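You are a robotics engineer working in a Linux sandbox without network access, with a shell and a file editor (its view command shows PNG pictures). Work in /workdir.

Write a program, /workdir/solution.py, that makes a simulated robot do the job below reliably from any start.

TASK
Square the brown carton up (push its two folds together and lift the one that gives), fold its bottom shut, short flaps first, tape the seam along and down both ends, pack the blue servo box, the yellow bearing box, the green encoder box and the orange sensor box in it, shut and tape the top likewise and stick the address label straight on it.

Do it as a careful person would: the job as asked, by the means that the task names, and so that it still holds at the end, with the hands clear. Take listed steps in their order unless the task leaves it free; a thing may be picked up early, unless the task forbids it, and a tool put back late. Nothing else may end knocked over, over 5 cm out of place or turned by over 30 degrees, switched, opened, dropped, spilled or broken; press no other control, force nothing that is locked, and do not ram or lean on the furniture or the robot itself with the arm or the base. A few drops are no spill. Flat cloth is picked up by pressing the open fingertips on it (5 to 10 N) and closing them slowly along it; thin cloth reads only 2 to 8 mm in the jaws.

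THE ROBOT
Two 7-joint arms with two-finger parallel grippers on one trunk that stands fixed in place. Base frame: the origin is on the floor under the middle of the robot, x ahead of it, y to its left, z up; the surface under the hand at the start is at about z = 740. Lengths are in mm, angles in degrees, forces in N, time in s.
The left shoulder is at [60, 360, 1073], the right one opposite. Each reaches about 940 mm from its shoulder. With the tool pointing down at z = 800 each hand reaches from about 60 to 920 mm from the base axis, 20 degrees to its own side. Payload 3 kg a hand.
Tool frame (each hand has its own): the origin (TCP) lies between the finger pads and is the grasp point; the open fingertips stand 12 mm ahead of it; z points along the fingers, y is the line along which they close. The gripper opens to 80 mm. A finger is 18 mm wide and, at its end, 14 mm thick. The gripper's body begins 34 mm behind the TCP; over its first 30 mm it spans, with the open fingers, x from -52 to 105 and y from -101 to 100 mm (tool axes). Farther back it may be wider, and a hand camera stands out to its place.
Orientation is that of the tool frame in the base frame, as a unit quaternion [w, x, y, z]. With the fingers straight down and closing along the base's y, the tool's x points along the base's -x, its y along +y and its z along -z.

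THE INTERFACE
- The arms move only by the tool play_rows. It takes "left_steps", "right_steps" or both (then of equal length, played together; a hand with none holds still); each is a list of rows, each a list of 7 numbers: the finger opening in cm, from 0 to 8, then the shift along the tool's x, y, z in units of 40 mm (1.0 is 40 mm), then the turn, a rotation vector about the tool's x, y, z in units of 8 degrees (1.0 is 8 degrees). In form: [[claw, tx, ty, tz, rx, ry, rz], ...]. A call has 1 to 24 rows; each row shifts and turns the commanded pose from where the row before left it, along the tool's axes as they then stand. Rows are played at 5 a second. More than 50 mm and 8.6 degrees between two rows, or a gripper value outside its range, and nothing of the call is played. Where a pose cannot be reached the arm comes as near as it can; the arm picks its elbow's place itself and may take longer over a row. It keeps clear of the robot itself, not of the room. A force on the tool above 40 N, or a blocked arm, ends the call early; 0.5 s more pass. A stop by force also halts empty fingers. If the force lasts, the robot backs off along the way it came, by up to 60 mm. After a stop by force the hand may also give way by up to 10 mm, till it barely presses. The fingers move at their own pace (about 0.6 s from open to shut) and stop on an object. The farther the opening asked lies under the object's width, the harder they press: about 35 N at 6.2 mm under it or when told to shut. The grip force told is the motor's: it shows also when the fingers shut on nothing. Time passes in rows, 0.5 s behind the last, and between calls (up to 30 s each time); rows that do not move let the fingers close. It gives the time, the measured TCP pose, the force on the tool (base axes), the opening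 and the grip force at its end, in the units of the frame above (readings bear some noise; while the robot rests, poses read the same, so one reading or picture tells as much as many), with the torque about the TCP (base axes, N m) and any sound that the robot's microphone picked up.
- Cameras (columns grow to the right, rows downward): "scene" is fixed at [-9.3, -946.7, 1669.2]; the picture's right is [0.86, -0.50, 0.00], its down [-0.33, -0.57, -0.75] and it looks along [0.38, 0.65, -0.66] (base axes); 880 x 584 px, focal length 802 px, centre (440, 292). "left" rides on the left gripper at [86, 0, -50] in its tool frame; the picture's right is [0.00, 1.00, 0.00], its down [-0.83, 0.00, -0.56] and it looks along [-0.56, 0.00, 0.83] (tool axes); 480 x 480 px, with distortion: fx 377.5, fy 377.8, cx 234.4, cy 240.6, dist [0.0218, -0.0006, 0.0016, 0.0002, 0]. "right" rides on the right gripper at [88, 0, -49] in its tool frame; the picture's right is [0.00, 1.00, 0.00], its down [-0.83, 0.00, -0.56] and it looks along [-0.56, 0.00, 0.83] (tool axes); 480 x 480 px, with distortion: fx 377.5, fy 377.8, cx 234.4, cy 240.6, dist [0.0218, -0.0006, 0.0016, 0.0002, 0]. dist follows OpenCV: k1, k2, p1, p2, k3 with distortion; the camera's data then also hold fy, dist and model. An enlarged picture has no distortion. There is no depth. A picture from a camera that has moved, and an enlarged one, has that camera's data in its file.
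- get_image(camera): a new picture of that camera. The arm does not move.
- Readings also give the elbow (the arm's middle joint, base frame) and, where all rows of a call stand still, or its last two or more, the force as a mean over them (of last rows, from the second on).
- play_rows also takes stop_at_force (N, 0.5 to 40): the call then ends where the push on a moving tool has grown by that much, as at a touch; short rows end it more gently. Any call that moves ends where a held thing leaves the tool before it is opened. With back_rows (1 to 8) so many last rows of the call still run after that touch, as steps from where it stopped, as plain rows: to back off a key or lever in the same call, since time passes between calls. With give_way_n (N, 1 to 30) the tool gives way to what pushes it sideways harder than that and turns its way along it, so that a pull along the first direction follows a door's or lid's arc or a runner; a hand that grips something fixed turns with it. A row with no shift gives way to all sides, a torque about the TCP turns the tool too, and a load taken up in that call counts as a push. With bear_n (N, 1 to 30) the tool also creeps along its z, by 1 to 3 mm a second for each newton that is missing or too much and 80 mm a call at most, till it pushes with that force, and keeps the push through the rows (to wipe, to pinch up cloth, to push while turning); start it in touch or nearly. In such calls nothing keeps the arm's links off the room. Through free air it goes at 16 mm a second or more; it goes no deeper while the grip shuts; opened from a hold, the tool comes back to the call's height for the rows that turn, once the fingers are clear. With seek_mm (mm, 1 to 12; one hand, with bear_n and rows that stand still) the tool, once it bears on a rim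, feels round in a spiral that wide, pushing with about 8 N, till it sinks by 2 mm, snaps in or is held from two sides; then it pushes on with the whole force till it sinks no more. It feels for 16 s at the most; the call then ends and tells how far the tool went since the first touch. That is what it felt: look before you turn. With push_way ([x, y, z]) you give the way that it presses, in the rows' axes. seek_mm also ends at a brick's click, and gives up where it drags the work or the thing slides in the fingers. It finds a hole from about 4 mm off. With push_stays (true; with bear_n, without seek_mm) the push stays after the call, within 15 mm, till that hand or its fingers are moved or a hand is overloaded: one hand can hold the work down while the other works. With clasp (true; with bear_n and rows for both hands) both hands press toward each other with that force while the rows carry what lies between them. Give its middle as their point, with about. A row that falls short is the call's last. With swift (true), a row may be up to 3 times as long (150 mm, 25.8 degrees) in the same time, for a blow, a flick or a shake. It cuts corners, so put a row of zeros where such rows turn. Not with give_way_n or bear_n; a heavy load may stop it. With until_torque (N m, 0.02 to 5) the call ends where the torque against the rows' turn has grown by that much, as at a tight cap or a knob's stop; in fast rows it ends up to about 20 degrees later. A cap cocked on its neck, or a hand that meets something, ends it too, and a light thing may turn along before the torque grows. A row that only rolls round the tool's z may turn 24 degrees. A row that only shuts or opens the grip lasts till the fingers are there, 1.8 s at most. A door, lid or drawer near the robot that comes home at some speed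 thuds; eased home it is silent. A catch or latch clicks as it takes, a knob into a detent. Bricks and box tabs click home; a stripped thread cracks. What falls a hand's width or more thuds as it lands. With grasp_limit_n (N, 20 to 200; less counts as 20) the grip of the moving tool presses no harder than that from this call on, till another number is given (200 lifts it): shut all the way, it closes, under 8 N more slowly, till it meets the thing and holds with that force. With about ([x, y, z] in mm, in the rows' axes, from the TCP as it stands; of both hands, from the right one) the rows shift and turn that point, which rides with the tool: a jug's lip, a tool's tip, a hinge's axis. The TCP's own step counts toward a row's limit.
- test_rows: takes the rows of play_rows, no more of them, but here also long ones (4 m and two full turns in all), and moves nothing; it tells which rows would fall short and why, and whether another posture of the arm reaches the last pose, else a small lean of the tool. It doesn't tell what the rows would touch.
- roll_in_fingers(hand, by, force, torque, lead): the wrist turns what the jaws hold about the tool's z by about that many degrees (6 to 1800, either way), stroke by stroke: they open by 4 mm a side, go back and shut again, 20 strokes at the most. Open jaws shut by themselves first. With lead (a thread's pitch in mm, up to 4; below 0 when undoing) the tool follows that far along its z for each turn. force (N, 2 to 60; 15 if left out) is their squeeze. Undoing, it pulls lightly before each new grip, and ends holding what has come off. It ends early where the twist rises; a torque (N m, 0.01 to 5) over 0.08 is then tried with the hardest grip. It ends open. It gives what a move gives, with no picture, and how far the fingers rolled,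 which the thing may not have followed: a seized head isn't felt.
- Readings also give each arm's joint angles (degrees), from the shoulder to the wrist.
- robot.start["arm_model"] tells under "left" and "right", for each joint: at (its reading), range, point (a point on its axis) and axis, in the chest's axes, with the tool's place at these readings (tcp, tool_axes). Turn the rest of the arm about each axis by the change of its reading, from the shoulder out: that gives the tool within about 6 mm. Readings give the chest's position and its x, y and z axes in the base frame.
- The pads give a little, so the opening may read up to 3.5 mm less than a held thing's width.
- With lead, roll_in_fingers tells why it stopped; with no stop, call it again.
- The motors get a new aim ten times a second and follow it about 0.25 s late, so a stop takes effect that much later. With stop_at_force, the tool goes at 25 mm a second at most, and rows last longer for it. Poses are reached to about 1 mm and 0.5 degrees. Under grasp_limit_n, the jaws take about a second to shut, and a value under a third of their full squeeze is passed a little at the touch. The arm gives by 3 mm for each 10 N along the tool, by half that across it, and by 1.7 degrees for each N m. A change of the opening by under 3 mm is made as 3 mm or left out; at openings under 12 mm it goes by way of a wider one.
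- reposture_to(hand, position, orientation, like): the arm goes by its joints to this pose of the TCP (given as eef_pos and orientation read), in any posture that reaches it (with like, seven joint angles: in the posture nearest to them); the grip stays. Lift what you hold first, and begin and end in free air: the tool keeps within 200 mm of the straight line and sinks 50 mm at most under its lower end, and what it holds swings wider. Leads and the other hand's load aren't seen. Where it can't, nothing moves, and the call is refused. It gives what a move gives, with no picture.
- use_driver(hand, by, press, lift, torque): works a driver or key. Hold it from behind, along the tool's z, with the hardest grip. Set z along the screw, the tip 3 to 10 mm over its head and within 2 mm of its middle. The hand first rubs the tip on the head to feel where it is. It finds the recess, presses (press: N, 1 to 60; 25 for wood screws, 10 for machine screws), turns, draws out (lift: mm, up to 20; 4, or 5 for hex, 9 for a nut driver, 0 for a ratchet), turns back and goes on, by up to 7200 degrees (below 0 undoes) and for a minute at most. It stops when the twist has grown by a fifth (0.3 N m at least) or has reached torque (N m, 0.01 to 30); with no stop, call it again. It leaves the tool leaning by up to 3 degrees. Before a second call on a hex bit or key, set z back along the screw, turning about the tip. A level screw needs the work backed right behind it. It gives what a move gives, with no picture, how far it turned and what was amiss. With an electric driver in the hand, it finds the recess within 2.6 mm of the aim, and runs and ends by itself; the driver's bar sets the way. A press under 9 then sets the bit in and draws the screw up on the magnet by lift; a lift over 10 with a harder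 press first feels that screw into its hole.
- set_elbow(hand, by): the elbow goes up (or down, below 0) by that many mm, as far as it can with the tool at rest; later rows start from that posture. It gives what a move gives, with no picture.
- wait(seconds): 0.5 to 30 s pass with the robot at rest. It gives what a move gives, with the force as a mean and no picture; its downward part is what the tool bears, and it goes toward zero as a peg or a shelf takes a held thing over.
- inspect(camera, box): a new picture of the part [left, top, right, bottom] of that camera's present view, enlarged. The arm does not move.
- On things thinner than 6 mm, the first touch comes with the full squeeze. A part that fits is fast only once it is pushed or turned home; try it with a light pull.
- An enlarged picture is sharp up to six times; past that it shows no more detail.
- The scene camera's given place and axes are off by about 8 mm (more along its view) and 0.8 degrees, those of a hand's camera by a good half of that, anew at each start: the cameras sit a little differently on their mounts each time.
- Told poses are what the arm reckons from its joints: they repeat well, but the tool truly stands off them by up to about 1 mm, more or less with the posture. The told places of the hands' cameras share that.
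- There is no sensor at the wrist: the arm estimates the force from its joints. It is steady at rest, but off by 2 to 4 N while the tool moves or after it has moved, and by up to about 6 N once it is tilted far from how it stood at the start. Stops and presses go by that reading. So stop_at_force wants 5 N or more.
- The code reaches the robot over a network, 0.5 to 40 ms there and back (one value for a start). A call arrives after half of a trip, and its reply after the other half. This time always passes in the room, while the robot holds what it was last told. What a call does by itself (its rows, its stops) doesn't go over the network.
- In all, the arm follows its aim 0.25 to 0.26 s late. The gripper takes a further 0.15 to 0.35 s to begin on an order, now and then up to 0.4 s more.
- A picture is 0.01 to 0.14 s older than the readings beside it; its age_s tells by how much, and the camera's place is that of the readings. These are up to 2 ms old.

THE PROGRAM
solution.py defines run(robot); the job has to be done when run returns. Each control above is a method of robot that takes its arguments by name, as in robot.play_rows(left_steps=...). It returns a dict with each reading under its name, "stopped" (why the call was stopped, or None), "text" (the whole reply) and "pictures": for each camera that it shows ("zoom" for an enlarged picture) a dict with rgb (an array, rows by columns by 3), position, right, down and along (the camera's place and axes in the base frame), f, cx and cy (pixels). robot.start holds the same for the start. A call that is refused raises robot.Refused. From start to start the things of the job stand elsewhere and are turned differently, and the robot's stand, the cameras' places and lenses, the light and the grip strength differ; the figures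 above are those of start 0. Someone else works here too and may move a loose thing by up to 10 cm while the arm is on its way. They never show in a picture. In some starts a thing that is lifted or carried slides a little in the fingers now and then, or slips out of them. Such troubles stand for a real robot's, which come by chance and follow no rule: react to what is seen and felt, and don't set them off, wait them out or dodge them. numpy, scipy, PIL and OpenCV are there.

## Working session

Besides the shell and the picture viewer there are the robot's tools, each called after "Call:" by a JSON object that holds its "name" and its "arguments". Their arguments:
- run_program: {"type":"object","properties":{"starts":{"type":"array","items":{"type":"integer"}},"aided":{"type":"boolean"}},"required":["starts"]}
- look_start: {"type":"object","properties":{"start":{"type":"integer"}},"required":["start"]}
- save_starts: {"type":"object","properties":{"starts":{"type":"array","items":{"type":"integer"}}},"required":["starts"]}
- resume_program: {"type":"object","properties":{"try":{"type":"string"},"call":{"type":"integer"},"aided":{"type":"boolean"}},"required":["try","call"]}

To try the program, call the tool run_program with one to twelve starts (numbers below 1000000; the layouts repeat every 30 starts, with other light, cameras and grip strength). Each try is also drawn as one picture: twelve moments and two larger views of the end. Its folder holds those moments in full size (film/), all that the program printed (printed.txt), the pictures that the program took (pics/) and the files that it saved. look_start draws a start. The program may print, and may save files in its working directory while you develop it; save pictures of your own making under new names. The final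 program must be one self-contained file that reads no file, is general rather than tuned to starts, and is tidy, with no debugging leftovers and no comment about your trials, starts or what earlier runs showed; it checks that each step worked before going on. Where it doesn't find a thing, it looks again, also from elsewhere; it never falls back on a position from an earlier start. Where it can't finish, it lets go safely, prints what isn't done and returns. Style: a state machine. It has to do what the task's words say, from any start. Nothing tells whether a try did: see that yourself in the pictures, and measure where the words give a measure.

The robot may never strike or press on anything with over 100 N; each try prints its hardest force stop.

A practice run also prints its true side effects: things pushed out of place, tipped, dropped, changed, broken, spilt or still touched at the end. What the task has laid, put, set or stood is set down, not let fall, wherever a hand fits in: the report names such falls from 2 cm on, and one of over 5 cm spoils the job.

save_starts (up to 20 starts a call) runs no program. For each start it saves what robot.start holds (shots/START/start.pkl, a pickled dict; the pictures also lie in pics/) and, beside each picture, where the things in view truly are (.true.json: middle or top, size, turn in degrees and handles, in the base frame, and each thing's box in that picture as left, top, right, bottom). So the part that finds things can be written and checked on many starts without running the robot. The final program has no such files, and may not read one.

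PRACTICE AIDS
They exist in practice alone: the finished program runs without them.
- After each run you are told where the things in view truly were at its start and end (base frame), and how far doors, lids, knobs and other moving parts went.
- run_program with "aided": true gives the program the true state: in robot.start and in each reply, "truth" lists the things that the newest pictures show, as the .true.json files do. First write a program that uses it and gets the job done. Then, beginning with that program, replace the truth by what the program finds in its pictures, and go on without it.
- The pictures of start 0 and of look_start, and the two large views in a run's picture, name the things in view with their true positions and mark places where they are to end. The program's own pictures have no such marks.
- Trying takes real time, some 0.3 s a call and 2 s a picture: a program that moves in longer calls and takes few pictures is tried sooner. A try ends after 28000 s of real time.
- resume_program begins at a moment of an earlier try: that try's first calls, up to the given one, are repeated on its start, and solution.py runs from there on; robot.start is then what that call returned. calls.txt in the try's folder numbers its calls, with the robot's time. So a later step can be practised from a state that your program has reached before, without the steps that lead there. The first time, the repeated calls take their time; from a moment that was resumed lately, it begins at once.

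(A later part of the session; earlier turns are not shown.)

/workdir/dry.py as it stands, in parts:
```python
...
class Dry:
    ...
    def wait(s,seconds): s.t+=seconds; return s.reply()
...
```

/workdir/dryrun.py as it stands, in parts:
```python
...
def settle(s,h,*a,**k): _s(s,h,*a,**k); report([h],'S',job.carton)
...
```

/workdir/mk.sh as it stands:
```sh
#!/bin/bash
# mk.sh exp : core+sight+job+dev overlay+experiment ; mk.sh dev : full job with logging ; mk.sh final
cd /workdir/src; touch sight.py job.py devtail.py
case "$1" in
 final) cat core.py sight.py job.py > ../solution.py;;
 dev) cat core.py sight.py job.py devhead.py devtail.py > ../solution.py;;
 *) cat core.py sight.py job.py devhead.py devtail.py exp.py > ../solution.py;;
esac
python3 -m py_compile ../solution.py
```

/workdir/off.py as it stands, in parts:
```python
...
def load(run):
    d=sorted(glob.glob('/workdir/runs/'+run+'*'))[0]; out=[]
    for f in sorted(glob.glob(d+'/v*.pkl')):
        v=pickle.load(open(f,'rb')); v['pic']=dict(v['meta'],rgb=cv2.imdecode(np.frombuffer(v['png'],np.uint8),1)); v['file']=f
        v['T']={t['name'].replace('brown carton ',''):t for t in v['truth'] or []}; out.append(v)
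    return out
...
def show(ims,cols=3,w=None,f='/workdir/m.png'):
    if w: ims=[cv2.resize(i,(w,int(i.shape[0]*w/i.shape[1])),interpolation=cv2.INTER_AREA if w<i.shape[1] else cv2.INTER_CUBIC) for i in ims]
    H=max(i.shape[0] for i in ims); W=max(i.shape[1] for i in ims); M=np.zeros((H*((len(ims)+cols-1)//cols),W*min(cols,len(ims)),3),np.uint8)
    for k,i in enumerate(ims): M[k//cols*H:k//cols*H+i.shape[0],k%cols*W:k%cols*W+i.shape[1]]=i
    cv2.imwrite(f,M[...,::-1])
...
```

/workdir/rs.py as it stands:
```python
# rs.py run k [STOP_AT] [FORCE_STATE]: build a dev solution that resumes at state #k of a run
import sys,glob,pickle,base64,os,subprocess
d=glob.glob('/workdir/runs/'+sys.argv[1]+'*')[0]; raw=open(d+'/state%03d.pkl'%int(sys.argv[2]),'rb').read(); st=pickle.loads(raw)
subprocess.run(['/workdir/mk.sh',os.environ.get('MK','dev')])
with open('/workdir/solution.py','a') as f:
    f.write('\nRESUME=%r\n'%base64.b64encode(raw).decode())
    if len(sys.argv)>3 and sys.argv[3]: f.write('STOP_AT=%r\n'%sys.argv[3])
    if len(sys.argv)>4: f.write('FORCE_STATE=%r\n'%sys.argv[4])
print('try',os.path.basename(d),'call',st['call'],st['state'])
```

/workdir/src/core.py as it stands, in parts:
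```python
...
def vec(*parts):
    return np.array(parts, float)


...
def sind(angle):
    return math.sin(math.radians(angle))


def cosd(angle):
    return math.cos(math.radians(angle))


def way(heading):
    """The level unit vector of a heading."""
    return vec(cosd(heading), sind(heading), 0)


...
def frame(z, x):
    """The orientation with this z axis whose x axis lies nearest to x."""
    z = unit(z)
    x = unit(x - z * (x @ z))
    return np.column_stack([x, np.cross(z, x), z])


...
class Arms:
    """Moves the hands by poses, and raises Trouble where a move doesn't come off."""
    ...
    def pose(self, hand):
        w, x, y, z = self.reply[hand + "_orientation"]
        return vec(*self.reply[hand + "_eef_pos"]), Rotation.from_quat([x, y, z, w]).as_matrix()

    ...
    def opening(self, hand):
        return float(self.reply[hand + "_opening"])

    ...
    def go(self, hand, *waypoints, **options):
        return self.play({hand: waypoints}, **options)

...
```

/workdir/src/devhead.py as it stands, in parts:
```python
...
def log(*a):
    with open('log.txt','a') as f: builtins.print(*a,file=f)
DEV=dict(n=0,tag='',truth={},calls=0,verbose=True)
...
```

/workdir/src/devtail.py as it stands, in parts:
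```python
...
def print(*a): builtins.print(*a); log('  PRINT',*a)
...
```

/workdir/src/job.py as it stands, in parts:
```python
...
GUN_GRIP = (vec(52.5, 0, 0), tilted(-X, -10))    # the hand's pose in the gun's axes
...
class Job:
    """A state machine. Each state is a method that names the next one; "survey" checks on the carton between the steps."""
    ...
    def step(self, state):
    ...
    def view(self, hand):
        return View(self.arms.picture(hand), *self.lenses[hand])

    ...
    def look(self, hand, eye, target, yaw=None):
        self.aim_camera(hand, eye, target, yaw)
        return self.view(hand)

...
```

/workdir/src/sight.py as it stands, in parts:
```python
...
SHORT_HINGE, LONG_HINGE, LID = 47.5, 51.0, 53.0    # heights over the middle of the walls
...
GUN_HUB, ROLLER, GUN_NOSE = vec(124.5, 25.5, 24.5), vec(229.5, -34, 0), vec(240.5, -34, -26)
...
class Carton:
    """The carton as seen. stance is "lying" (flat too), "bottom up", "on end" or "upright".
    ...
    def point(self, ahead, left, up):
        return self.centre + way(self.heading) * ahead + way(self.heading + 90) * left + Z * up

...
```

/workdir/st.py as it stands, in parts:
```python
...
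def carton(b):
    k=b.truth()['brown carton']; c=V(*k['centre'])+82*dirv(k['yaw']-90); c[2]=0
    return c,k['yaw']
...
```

```bash
cd /workdir && grep CARTON runs/060_start3/log.txt | tail -4 | cut -c1-170; for s in 0 11 13; do echo "## $s"; awk '/^== #[0-9]+ tape/{c++} c==2' runs/060_start$s/log.txt | grep -E 'roll:|tape:11(09|18)' | cut -c1-90 | head -13; grep -E 'GUN' runs/060_start$s/log.txt | tail -1 | cut -c1-120;  grep CARTON runs/060_start$s/log.txt | tail -3 | head -2| cut -c1-170; done
```

```text
  CARTON v100 seen upright 451.4 -177.2 h31.9 s90 [88, 0, -59, -52] 0.67 | true upright 453.0 -178.0 h31.8 s90 [86, 0, -62, -53] | 4s
  CARTON v102 seen upright 456.3 -174.6 h31.6 s90 [88, 90, -60, -51] 0.72 | true upright 457.5 -174.0 h31.3 s90 [86, 88, -62, -52] | 4s
  CARTON v104 seen upright 456.7 -174.6 h31.6 s90 [90, 89, 38, 51] 0.64 | true upright 457.5 -174.5 h31.5 s90 [87, 88, 37, 50] | 2s
  CARTON v108 seen upright 464.3 -146.2 h32.7 s90 [90, 89, 90, 90] 0.65 | true upright 466.0 -146.0 h32.6 s90 [90, 90, 90, 90] | 16s
## 0
947.8 tape:1109 l [ 377 -226  852] e [ 0.1 -1.2  6.2] F [ 1.3  2.3 12.3] op 55.1 q [68, 36
951.2 roll:1101 r [ 570 -107  976] e [ 0.5 -0.  -0.4] F [-3.9 -2.4 -2.3] op 21.8 q [-24, 3
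952.5 roll:1101 r [ 556 -116  976] e [1.6 0.9 0.4] F [ 3.2  0.6 -3. ] op 22.0 q [-26, 35, 
954.9 roll:1101 r [ 556 -116 1021] e [1.3 0.8 0.5] F [ 0.6  0.5 -2.7] op 22.1 q [-27, 30, 
958.2 roll:1101 r [ 504 -148 1032] e [1.1 0.2 1.3] F [-3.6 -1.1  4.3] op 21.8 q [-34, 19, 
964.5 tape:1118 l [ 423 -125  852] e [-0.4  0.   7.3] F [-0.7  1.3 14.9] op 39.8 q [48, 27
967.8 roll:1101 r [ 421 -198 1024] e [0.5 0.  1.4] F [-1.5 -1.4  1.5] op 21.8 q [-40, 5, 3
974.4 roll:1101 r [ 293 -277 1016] e [-0.4  0.   1.1] F [-3.  -3.1  2. ] op 21.8 q [-13, -
977.8 roll:1101 r [ 249 -304  977] e [-1.5 -0.9 -0.6] F [-5.6 -2.7 -2.2] op 21.8 q [-16, -
979.5 roll:1101 r [ 249 -304  955] e [-1.9 -0.9  0.2] F [-7.4 -6.5 -3. ] op 22.3 q [-15, -
981.8 roll:1101 r [ 250 -303  909] e [-2.1 -0.9  0.4] F [-8.9 -5.6 -0.2] op 22.8 q [-14, 8
983.4 roll:1101 r [ 251 -302  931] e [-0.6 -0.4  0. ] F [-3.2 -2.5 -2.2] op 22.1 q [-14, 3
994.2 roll:1101 r [ 321 -260 1106] e [ 0.1 -0.4 -0.2] F [-3.6 -2.  -3.2] op 21.8 q [-11, -
  GUN v83 [ 347.1 -531.5  769. ] h-2.3 tilt 0 0.85 | true (array([ 348.4, -531.4,  769. ]), -2.0, 0)
  CARTON v82 seen upright 455.4 -177.6 h31.4 s90 [89, 89, 51, 51] 0.62 | true upright 455.5 -177.0 h31.3 s90 [88, 88, 50, 50] | 4s
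  CARTON v86 seen upright 455.6 -176.3 h31.2 s90 [90, 90, 90, 90] 0.59 | true upright 455.5 -177.5 h31.5 s90 [90, 90, 90, 90] | 2s
## 11
1013.0 tape:1109 l [ 371 -230  852] e [ 0.2 -0.9  6.1] F [-1.4  3.1 13.9] op 55.2 q [69, 3
1016.4 roll:1101 r [ 562 -109  976] e [ 0.6 -0.2 -1.2] F [ 1.6  3.2 -2.6] op 22.0 q [-24, 
1017.7 roll:1101 r [ 548 -118  976] e [ 2.1  1.7 -0. ] F [ 8.5  6.2 -3.6] op 22.0 q [-26, 
1020.1 roll:1101 r [ 548 -118 1021] e [ 1.5  0.7 -0.2] F [ 6.2  5.9 -5.3] op 22.0 q [-28, 
1023.4 roll:1101 r [ 497 -151 1032] e [0.6 0.4 1.6] F [2.6 4.1 3.4] op 22.0 q [-35, 18, 39
1029.5 tape:1118 l [ 415 -129  852] e [-0.   0.   6.9] F [-2.9  3.  15.5] op 39.7 q [53, 2
1032.9 roll:1101 r [ 415 -203 1024] e [0.5 0.1 1.4] F [0.2 3.1 5.5] op 22.0 q [-41, 5, 36,
1039.4 roll:1101 r [ 288 -283 1016] e [-0.6 -0.1  0.8] F [1.5 2.9 3. ] op 22.0 q [-12, -11
1042.7 roll:1101 r [ 244 -310  977] e [-1.  -0.8 -0.3] F [-1.9 -0.1 -3.1] op 22.0 q [-16, 
1044.5 roll:1101 r [ 243 -311  955] e [-2.  -1.4 -0.4] F [-6.1 -1.3 -2.4] op 22.0 q [-15, 
1046.8 roll:1101 r [ 245 -310  909] e [-2.1 -1.1 -0.6] F [-5.3 -1.4 -2.8] op 22.6 q [-14, 
1048.3 roll:1101 r [ 246 -309  931] e [-0.2 -0.5  0.3] F [ 1.8  2.6 -4.3] op 22.3 q [-14, 
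1059.1 roll:1101 r [ 315 -265 1106] e [-0.4 -0.1 -0.6] F [-2.2  1.1 -4.2] op 22.0 q [-11, 
  GUN v95 [ 372.4 -506.   769. ] h-4.3 tilt 0 0.77 | true (array([ 373.8, -506.8,  769. ]), -5.0, 0)
  CARTON v98 seen upright 449.0 -182.7 h32.8 s90 [89, 89, 90, 90] 0.61 | true upright 450.0 -181.0 h31.8 s90 [90, 90, 90, 90] | 2s
  CARTON v102 seen upright 448.6 -182.3 h32.8 s90 [89, 89, 90, 90] 0.61 | true upright 450.0 -181.0 h31.8 s90 [90, 90, 90, 90] | 3s
## 13
946.0 tape:1109 l [ 379 -227  852] e [ 0.9 -1.1  5.9] F [-1.   0.7 11.6] op 55.7 q [67, 36
949.4 roll:1101 r [ 571 -106  976] e [ 0.5  0.1 -0.5] F [-0.2 -2.  -4.4] op 22.0 q [-24, 3
950.7 roll:1101 r [ 557 -115  976] e [1.5 0.8 0.4] F [ 4.8  0.9 -4.3] op 22.0 q [-26, 35, 
953.0 roll:1101 r [ 557 -115 1021] e [1.8 0.3 0.8] F [ 3.8 -0.4 -3.1] op 22.0 q [-28, 31, 
956.3 roll:1101 r [ 505 -147 1032] e [0.8 0.1 0.5] F [ 0.1 -1.6  0. ] op 22.0 q [-35, 20, 
962.5 tape:1118 l [ 424 -126  852] e [0.1 0.  6.9] F [ 0.4  4.3 14.1] op 40.0 q [49, 27, -
965.8 roll:1101 r [ 423 -199 1024] e [ 1.  -0.2  0.1] F [ 0.5 -1.8  1.1] op 22.0 q [-42, 6
972.4 roll:1101 r [ 296 -279 1016] e [-0.  -0.5 -0. ] F [ 0.4 -1.6 -0.4] op 22.0 q [-11, -
975.7 roll:1101 r [ 252 -306  977] e [-1.5 -0.7 -0.3] F [-4.4 -5.8 -3.9] op 22.0 q [-14, -
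977.4 roll:1101 r [ 251 -307  955] e [-2.  -1.2 -0.6] F [-7.5 -6.1 -4.2] op 22.2 q [-14, -
979.8 roll:1101 r [ 253 -306  909] e [-2.2 -1.6 -0.3] F [-7.7 -6.4 -2.3] op 22.7 q [-13, 9
981.3 roll:1101 r [ 254 -305  931] e [ 0.2 -0.6  0.3] F [ 0.5 -2.4 -3.5] op 22.0 q [-12, 3
992.0 roll:1101 r [ 324 -261 1106] e [ 0.2 -0.6 -0. ] F [-0.3 -1.8 -4.8] op 22.0 q [-9, -1
  GUN v83 [ 339.  -551.6  769. ] h0.6 tilt 0 0.85 | true (array([ 338. , -552.5,  769. ]), 0.0, 0)
  CARTON v82 seen upright 456.8 -177.8 h32.1 s90 [90, 87, 50, 51] 0.68 | true upright 455.0 -179.5 h31.6 s90 [90, 87, 49, 50] | 4s
  CARTON v86 seen upright 457.2 -179.7 h32.3 s90 [89, 34, 90, 90] 0.57 | true upright 455.5 -180.0 h31.7 s90 [90, 90, 90, 90] | 4s
```

```bash
cd /workdir && cat > t8.py <<'E'
from off import *
vs={int(v['file'][-7:-4]):v for v in load(sys.argv[1])}
show([np.ascontiguousarray(np.rot90(vs[int(n)]['pic']['rgb'],2)) for n in sys.argv[2:]],4,330 if len(sys.argv)>4 else 480)
E
python3 t8.py 060_start3 103 104 109 110
```

```text
(no output)
```

View /workdir/m.png

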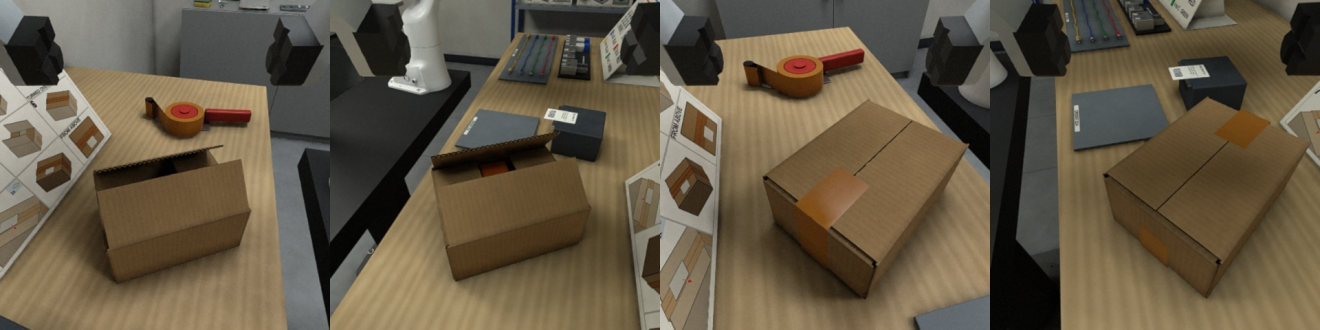

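```bash
cd /workdir && cat > src/exp.py <<'E'
def experiment(job,state):
    arms=job.arms; carton=Carton('bottom up',440,-200,40); lid=carton.point(0,0,LID)
    toward, left = -way(carton.heading), way(carton.heading + 90)
    def rolling(along, up, lean, aside=0):
        shaft = -Z * cosd(lean) - toward * sind(lean)
        axes = frame(-left, shaft)
        return lid + toward * along + Z * up - left * aside + axes @ (GUN_GRIP[0] - ROLLER), axes @ GUN_GRIP[1]
    Job.look_closely=lambda s,t:t
    def inhand(v):
        t=v.T.get('red tape gun'); p,r=arms.pose('right'); axes=r@GUN_GRIP[1].T; o=p-axes@GUN_GRIP[0]
        log('  INHAND v%d'%v.n,t and ((vec(*t['centre'])-o)@axes,[ (vec(*h)-o)@axes if isinstance(h,list) else h for h in t.get('handles',[])],t['yaw'],t['tilt']),'op',arms.opening('right'))
    for k in range(9):
        job.gun_home=None
        if job.step('take_gun')!='tape':
            job.step('recover'); continue
        DEV['tag']='inhand'
        inhand(job.view('right'))
        try:
            clear = rolling(-140, 110, 10, 130)
            arms.go("right", clear)
            arms.settle("right", clear, [-35, 30, 36, 95, 57, 100, 55])
            spot=clear[0]-Z*90
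            inhand(job.look('left',spot+left*290+toward*30+Z*110,spot))
            inhand(job.view('right'))
            if k<2: inhand(job.look('left',spot+left*200+toward*200+Z*130,spot))
            arms.wait(20); inhand(job.view('right'))
        except Trouble as t:
            log('  PRINT',t); job.holding=None; job.step('recover'); continue
        if job.step('return_gun')!='survey': job.step('recover')
E
MK=exp python3 rs.py 060_start3 15
```

```text
try 060_start3 call 103 take_gun
```

Call:
{"name": "resume_program", "arguments": {"try": "060_start3", "call": 103, "aided": true}}

```text
start 3: the program ran to its end; ended at 511 s after 149 calls; force stops 0; side effects: none; picture: runs/062_start3/film.png
truly, at the start (base frame, mm): blue servo box middle [427.0, 158.0, 769.0], turned -92.0 degrees; brown carton inside top [424.0, -148.0, 823.0], turned -76.0 degrees; yellow bearing box middle [423.0, 63.0, 763.0], turned -92.0 degrees; green encoder box middle [341.0, 162.0, 766.0], turned -92.0 degrees; orange sensor box middle [338.0, 67.0, 767.0], turned -92.0 degrees; address label middle [533.0, 117.0, 815.0], turned -97.0 degrees; brown carton back wall middle [506.0, -292.0, 751.0], turned to 178.0 degrees (shut 90.0, open 0.0); brown carton right wall middle [513.0, -322.0, 745.0], turned to 2.0 degrees (shut 90.0, open 0.0); brown carton back bottom flap middle [417.0, -315.0, 751.0], turned to 0.0 degrees (shut 90.0, open 0.0); brown carton back top flap middle [594.0, -270.0, 751.0], turned to 0.0 degrees (shut 90.0, open 0.0); brown carton right bottom flap middle [428.0, -343.0, 745.0], turned to -0.0 degrees (shut 90.0, open 0.0); brown carton right top flap middle [598.0, -301.0, 745.0], turned to -0.0 degrees (shut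 90.0, open 0.0); label feeder middle [578.0, 112.0, 777.0], turned -97.0 degrees; brown carton left wall middle [460.0, -108.0, 748.0], turned to 2.0 degrees (shut 90.0, open 0.0); brown carton front bottom flap middle [378.0, -160.0, 742.0], turned to 0.0 degrees (shut 90.0, open 0.0); brown carton front top flap middle [556.0, -115.0, 742.0], turned to 0.0 degrees (shut 90.0, open 0.0)
truly, at the end (base frame, mm): brown carton middle [417.0, -93.0, 871.0], turned -154.0 degrees; blue servo box middle [427.0, 158.0, 769.0], turned -92.0 degrees; green encoder box middle [341.0, 162.0, 766.0], turned -92.0 degrees; orange sensor box middle [338.0, 67.0, 767.0], turned -92.0 degrees; address label middle [533.0, 117.0, 815.0], turned -97.0 degrees; brown carton front bottom flap middle [431.0, -121.0, 948.0], turned to 50.9 degrees (shut 90.0, open 0.0); red tape gun middle [468.0, -413.0, 789.0], turned -47.0 degrees; brown carton back bottom flap middle [476.0, -211.0, 948.0], turned to 51.2 degrees (shut 90.0, open 0.0); brown carton left bottom flap middle [518.0, -135.0, 920.0], turned to 87.3 degrees (shut 90.0, open 0.0); brown carton right bottom flap middle [390.0, -198.0, 920.0], turned to 87.3 degrees (shut 90.0, open 0.0); brown carton back wall middle [490.0, -240.0, 871.0], turned to 90.0 degrees (shut 90.0, open 0.0); brown carton right wall middle [354.0, -216.0, 871.0], turned to 90.0 degrees (shut 90.0, open 0.0)
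truly, parts that move: brown carton back wall turns from 90 (shut) to 0 (open) degrees: 178 at the start, 45 to 178 on the way, 90 at the end; brown carton right wall turns from 90 (shut) to 0 (open) degrees: 2 at the start, 2 to 135 on the way, 90 at the end; brown carton back bottom flap turns from 90 (shut) to 0 (open) degrees: 0 at the start, -0.2 to 90.3 on the way, 51.2 at the end; brown carton back top flap turns from 90 (shut) to 0 (open) degrees: 0 at the start, -0.1 to 0.7 on the way, 0.6 at the end; brown carton right bottom flap turns from 90 (shut) to 0 (open) degrees: -0 at the start, -0 to 143.6 on the way, 87.3 at the end; brown carton right top flap turns from 90 (shut) to 0 (open) degrees: -0 at the start, -0 to -0 on the way, -0 at the end; brown carton left wall turns from 90 (shut) to 0 (open) degrees: 2 at the start, 2 to 135 on the way, 90 at the end; brown carton front bottom flap turns from 90 (shut) to 0 (open) degrees: 0 at the start, 0 to 90.2 on the way, 50.9 at the end
take_gun: stopped in row 5 (right hand): the held thing left the tool; the commanded pose is now the measured one
take_gun: stopped in row 10 (right hand): the held thing left the tool; the commanded pose is now the measured one
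take_gun: the tape gun is not to be seen
take_gun: the tape gun is not to be seen
take_gun: the tape gun is not to be seen
take_gun: the tape gun is not to be seen
```

```bash
cd /workdir && grep -E 'INHAND|GUN|PRINT|heard|^== ' runs/062_start3/log.txt | cut -c1-200 | head -50; python3 - <<'E'
import sys; sys.path.insert(0,'/workdir')
from off import *
vs=load('062_start3'); print([ (v['file'][-7:-4],v['tag'][:6],v['hand'][0]) for v in vs]); print([v['T'].get('red tape gun') for v in vs if v['tag']=='inhand'][0])
E
```

```text
== #15 take_gun t=232 call 103 cpu 1
  GUN v23 [ 372.6 -560.1  769. ] h9.7 tilt 0 0.82 | true (array([ 370.8, -558.1,  769. ]), 9.0, 0)
  PRINT take_gun: stopped in row 5 (right hand): the held thing left the tool; the commanded pose is now the measured one
== #16 recover t=247 call 112 cpu 2
== #17 take_gun t=253 call 116 cpu 2
  GUN v24 [ 372.9 -569.2  769. ] h9.7 tilt 0 0.80 | true (array([ 371.8, -568.1,  769. ]), 9.0, 0)
  INHAND v25 (array([87. , 17. ,  0.6]), [array([-6.6,  0.1, -1.6])], 10.0, 59) op 21.9
  INHAND v26 (array([86.9, 17.2,  1.6]), [array([-6.4,  0.3, -0.4])], 36.0, 89) op 21.9
  INHAND v27 (array([86.9, 17.2,  1.6]), [array([-6.4,  0.3, -0.4])], 36.0, 89) op 21.9
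  INHAND v28 (array([87.1, 17.2,  0.9]), [array([-6.4, -0.4, -0.6])], 33.0, 89) op 21.9
  INHAND v29 (array([87.1, 17.2,  0.9]), [array([-6.4, -0.4, -0.6])], 33.0, 89) op 21.9
== #18 return_gun t=303 call 137 cpu 3
== #19 take_gun t=316 call 143 cpu 3
  GUN v30 [ 374.  -571.4  769. ] h9.8 tilt 0 0.81 | true (array([ 372.4, -571.5,  769. ]), 10.0, 0)
  INHAND v31 (array([87.4, 17. ,  0.1]), [array([-5.7, -0.3, -1.2])], 9.0, 59) op 21.9
  INHAND v32 (array([87.9, 16.7,  1.3]), [array([-5.4, -0.3,  0. ])], 35.0, 89) op 21.9
  INHAND v33 (array([87.9, 16.7,  1.3]), [array([-5.4, -0.3,  0. ])], 35.0, 89) op 21.9
  INHAND v34 (array([87.9, 16.7,  1.3]), [array([-5.4, -0.3,  0. ])], 35.0, 89) op 21.9
== #20 return_gun t=364 call 161 cpu 4
== #21 take_gun t=377 call 167 cpu 4
  GUN v35 [ 375.5 -573.1  769. ] h10.0 tilt 0 0.80 | true (array([ 374.4, -572.5,  769. ]), 10.0, 0)
  INHAND v36 (array([87.7, 16.6, -0.2]), [array([-5.4, -0.7, -1.9])], 9.0, 59) op 21.9
  INHAND v37 (array([88.4, 17. ,  1.5]), [array([-5.,  0.,  0.])], 35.0, 89) op 21.9
  INHAND v38 (array([88.4, 17. ,  1.5]), [array([-5.,  0.,  0.])], 35.0, 89) op 21.9
  INHAND v39 (array([88.4, 17. ,  1.5]), [array([-5.,  0.,  0.])], 35.0, 89) op 21.9
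== #22 return_gun t=425 call 185 cpu 5
== #23 take_gun t=439 call 191 cpu 5
  GUN v40 [ 376.2 -575.6  769. ] h10.5 tilt 0 0.79 | true (array([ 375.4, -574.5,  769. ]), 10.0, 0)
  PRINT take_gun: stopped in row 10 (right hand): the held thing left the tool; the commanded pose is now the measured one
== #24 recover t=459 call 201 cpu 6
== #25 take_gun t=463 call 204 cpu 6
  GUN v41 None  | true (array([ 395.2, -360.6,  789. ]), -47.0, 90)
  GUN v42 None  | true (array([ 395.2, -360.6,  789. ]), -47.0, 90)
  GUN v43 None  | true (array([ 395.2, -360.6,  789. ]), -47.0, 90)
  PRINT take_gun: the tape gun is not to be seen
== #26 recover t=473 call 212 cpu 7
== #27 take_gun t=477 call 216 cpu 7
  GUN v44 None  | true (array([ 395.2, -360.6,  789. ]), -47.0, 90)
  GUN v45 None  | true (array([ 395.2, -360.6,  789. ]), -47.0, 90)
  GUN v46 None  | true (array([ 395.2, -360.6,  789. ]), -47.0, 90)
  PRINT take_gun: the tape gun is not to be seen
== #28 recover t=484 call 224 cpu 8
== #29 take_gun t=488 call 228 cpu 8
  GUN v47 None  | true (array([ 395.2, -360.6,  789. ]), -47.0, 90)
  GUN v48 None  | true (array([ 395.2, -360.6,  789. ]), -47.0, 90)
  GUN v49 None  | true (array([ 395.2, -360.6,  789. ]), -47.0, 90)
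  PRINT take_gun: the tape gun is not to be seen
== #30 recover t=496 call 236 cpu 9
== #31 take_gun t=500 call 240 cpu 9
  GUN v50 None  | true (array([ 395.2, -360.6,  789. ]), -47.0, 90)
[('023', 'take_g', 'r'), ('024', 'take_g', 'r'), ('025', 'inhand', 'r'), ('026', 'inhand', 'l'), ('027', 'inhand', 'r'), ('028', 'inhand', 'l'), ('029', 'inhand', 'r'), ('030', 'take_g', 'r'), ('031', 'inhand', 'r'), ('032', 'inhand', 'l'), ('033', 'inhand', 'r'), ('034', 'inhand', 'r'), ('035', 'take_g', 'r'), ('036', 'inhand', 'r'), ('037', 'inhand', 'l'), ('038', 'inhand', 'r'), ('039', 'inhand', 'r'), ('040', 'take_g', 'r'), ('041', 'take_g', 'r'), ('042', 'take_g', 'r'), ('043', 'take_g', 'r'), ('044', 'take_g', 'r'), ('045', 'take_g', 'r'), ('046', 'take_g', 'r'), ('047', 'take_g', 'r'), ('048', 'take_g', 'r'), ('049', 'take_g', 'r'), ('050', 'take_g', 'r'), ('051', 'take_g', 'r'), ('052', 'take_g', 'r')]
{'name': 'red tape gun', 'centre': [555.0, -521.0, 1089.0], 'size': [307.0, 125.0, 58.0], 'yaw': 10.0, 'tilt': 59, 'foot_top_z': [942.0, 1235.0], 'handles': [[510.0, -546.0, 1169.0]]}
```

```bash
cd /workdir && cp src/job.py /tmp/job_new.py && cp old/job_060.py src/job.py && cat > src/exp.py <<'E'
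def experiment(job,state):
    arms=job.arms; _go=Arms.go
    def go(s,hand,*a,**k):
        try: return _go(s,hand,*a,**k)
        finally:
            job.view('left'); T=dict(DEV['truth']); job.view('right'); T.update(DEV['truth'])
            t=T.get('red tape gun'); p,r=arms.pose('right'); axes=r@GUN_GRIP[1].T; o=p-axes@GUN_GRIP[0]
            log('  INHAND',t and ((vec(*t['centre'])-o)@axes,[ (vec(*h)-o)@axes for h in t.get('handles',[])],t['tilt']),'carton',[(n,T[n]['centre'],T[n].get('yaw')) for n in ('inside','brown carton') if n in T])
    Arms.go=go
    job.step('tape')
E
MK=exp python3 rs.py 060_start3 66; cp /tmp/job_new.py src/job.py; python3 t8.py 062_start3 25 26 28 42
```

```text
try 060_start3 call 522 tape
```

Call:
{"name": "resume_program", "arguments": {"try": "060_start3", "call": 522, "aided": true}}

```text
start 3: the program crashed; ended at 1062 s after 3 calls; force stops 10, the hardest at 68 N; side effects: sp encoder on the floor; sp sensor was dropped, not set down; sp encoder was dropped, not set down; green encoder box was let fall 18 cm into its place; picture: runs/063_start3/film.png
truly, at the start (base frame, mm): blue servo box middle [427.0, 158.0, 769.0], turned -92.0 degrees; brown carton inside top [424.0, -148.0, 823.0], turned -76.0 degrees; yellow bearing box middle [423.0, 63.0, 763.0], turned -92.0 degrees; green encoder box middle [341.0, 162.0, 766.0], turned -92.0 degrees; orange sensor box middle [338.0, 67.0, 767.0], turned -92.0 degrees; address label middle [533.0, 117.0, 815.0], turned -97.0 degrees; brown carton back wall middle [506.0, -292.0, 751.0], turned to 178.0 degrees (shut 90.0, open 0.0); brown carton right wall middle [513.0, -322.0, 745.0], turned to 2.0 degrees (shut 90.0, open 0.0); brown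 carton back bottom flap middle [417.0, -315.0, 751.0], turned to 0.0 degrees (shut 90.0, open 0.0); brown carton back top flap middle [594.0, -270.0, 751.0], turned to 0.0 degrees (shut 90.0, open 0.0); brown carton right bottom flap middle [428.0, -343.0, 745.0], turned to -0.0 degrees (shut 90.0, open 0.0); brown carton right top flap middle [598.0, -301.0, 745.0], turned to -0.0 degrees (shut 90.0, open 0.0); label feeder middle [578.0, 112.0, 777.0], turned -97.0 degrees; brown carton left wall middle [460.0, -108.0, 748.0], turned to 2.0 degrees (shut 90.0, open 0.0); brown carton front bottom flap middle [378.0, -160.0, 742.0], turned to 0.0 degrees (shut 90.0, open 0.0); brown carton front top flap middle [556.0, -115.0, 742.0], turned to 0.0 degrees (shut 90.0, open 0.0)
truly, at the end (base frame, mm): brown carton middle [441.0, -124.0, 871.0], turned -124.0 degrees; blue servo box middle [284.0, 7.0, 766.0], turned 120.0 degrees; brown carton inside top [508.0, -170.0, 916.0], turned -124.0 degrees; yellow bearing box middle [315.0, -63.0, 754.0], turned -112.0 degrees; orange sensor box middle [517.0, -401.0, 758.0], turned -135.0 degrees; address label middle [533.0, 117.0, 815.0], turned -97.0 degrees; brown carton back bottom flap middle [553.0, -196.0, 949.0], turned to 47.6 degrees (shut 90.0, open 0.0); brown carton front bottom flap middle [467.0, -142.0, 947.0], turned to 51.5 degrees (shut 90.0, open 0.0); brown carton left bottom flap middle [550.0, -110.0, 920.0], turned to 88.0 degrees (shut 90.0, open 0.0); brown carton back wall middle [578.0, -212.0, 871.0], turned to 88.8 degrees (shut 90.0, open 0.0); brown carton right bottom flap middle [469.0, -227.0, 919.0], turned to 88.2 degrees (shut 90.0, open 0.0); brown carton left wall middle [572.0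, -75.0, 871.0], turned to 91.2 degrees (shut 90.0, open 0.0); brown carton right wall middle [447.0, -261.0, 871.0], turned to 91.2 degrees (shut 90.0, open 0.0); carton leaflet middle [780.0, -220.0, 873.0], turned -92.0 degrees; brown carton back top flap middle [576.0, -211.0, 780.0], turned to 4.3 degrees (shut 90.0, open 0.0); brown carton front top flap middle [440.0, -124.0, 780.0], turned to -0.4 degrees (shut 90.0, open 0.0)
truly, parts that move: brown carton back wall turns from 90 (shut) to 0 (open) degrees: 178 at the start, 87.7 to 178 on the way, 88.8 at the end; brown carton right wall turns from 90 (shut) to 0 (open) degrees: 2 at the start, 2 to 92.3 on the way, 91.2 at the end; brown carton back bottom flap turns from 90 (shut) to 0 (open) degrees: 0 at the start, 0 to 90.3 on the way, 47.6 at the end; brown carton back top flap turns from 90 (shut) to 0 (open) degrees: 0 at the start, -0.2 to 5.7 on the way, 4.3 at the end; brown carton right bottom flap turns from 90 (shut) to 0 (open) degrees: -0 at the start, -0 to 90 on the way, 88.2 at the end; brown carton right top flap turns from 90 (shut) to 0 (open) degrees: -0 at the start, -1.1 to -0 on the way, -0.6 at the end; brown carton left wall turns from 90 (shut) to 0 (open) degrees: 2 at the start, 2 to 92.3 on the way, 91.2 at the end; brown carton front bottom flap turns from 90 (shut) to 0 (open) degrees: 0 at the start, 0 to 90 on the way, 51.5 at the end
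Traceback (most recent call last):
  File "solution.py", line 1397, in run
    try: globals().get('experiment',Job.run)(job,state)
         ~~~~~~~~~~~~~~~~~~~~~~~~~~~~~~~~~~~^^^^^^^^^^^
  File "solution.py", line 1467, in experiment
    job.step('tape')
    ~~~~~~~~^^^^^^^^
  File "solution.py", line 1385, in step
    return _step(s,state)
  File "solution.py", line 727, in step
    return getattr(self, state)()
           ~~~~~~~~~~~~~~~~~~~~^^
  File "solution.py", line 1104, in tape
    arms.go("right", clear)
    ~~~~~~~^^^^^^^^^^^^^^^^
  File "solution.py", line 1465, in go
    log('  INHAND',t and ((vec(*t['centre'])-o)@axes,[ (vec(*h)-o)@axes for h in t.get('handles',[])],t['tilt']),'carton',[(n,T[n]['centre'],T[n].get('yaw')) for n in ('inside','brown carton') if n in T])
                                                                                                                              ~~~~^^^^^^^^^^
KeyError: 'centre'
```

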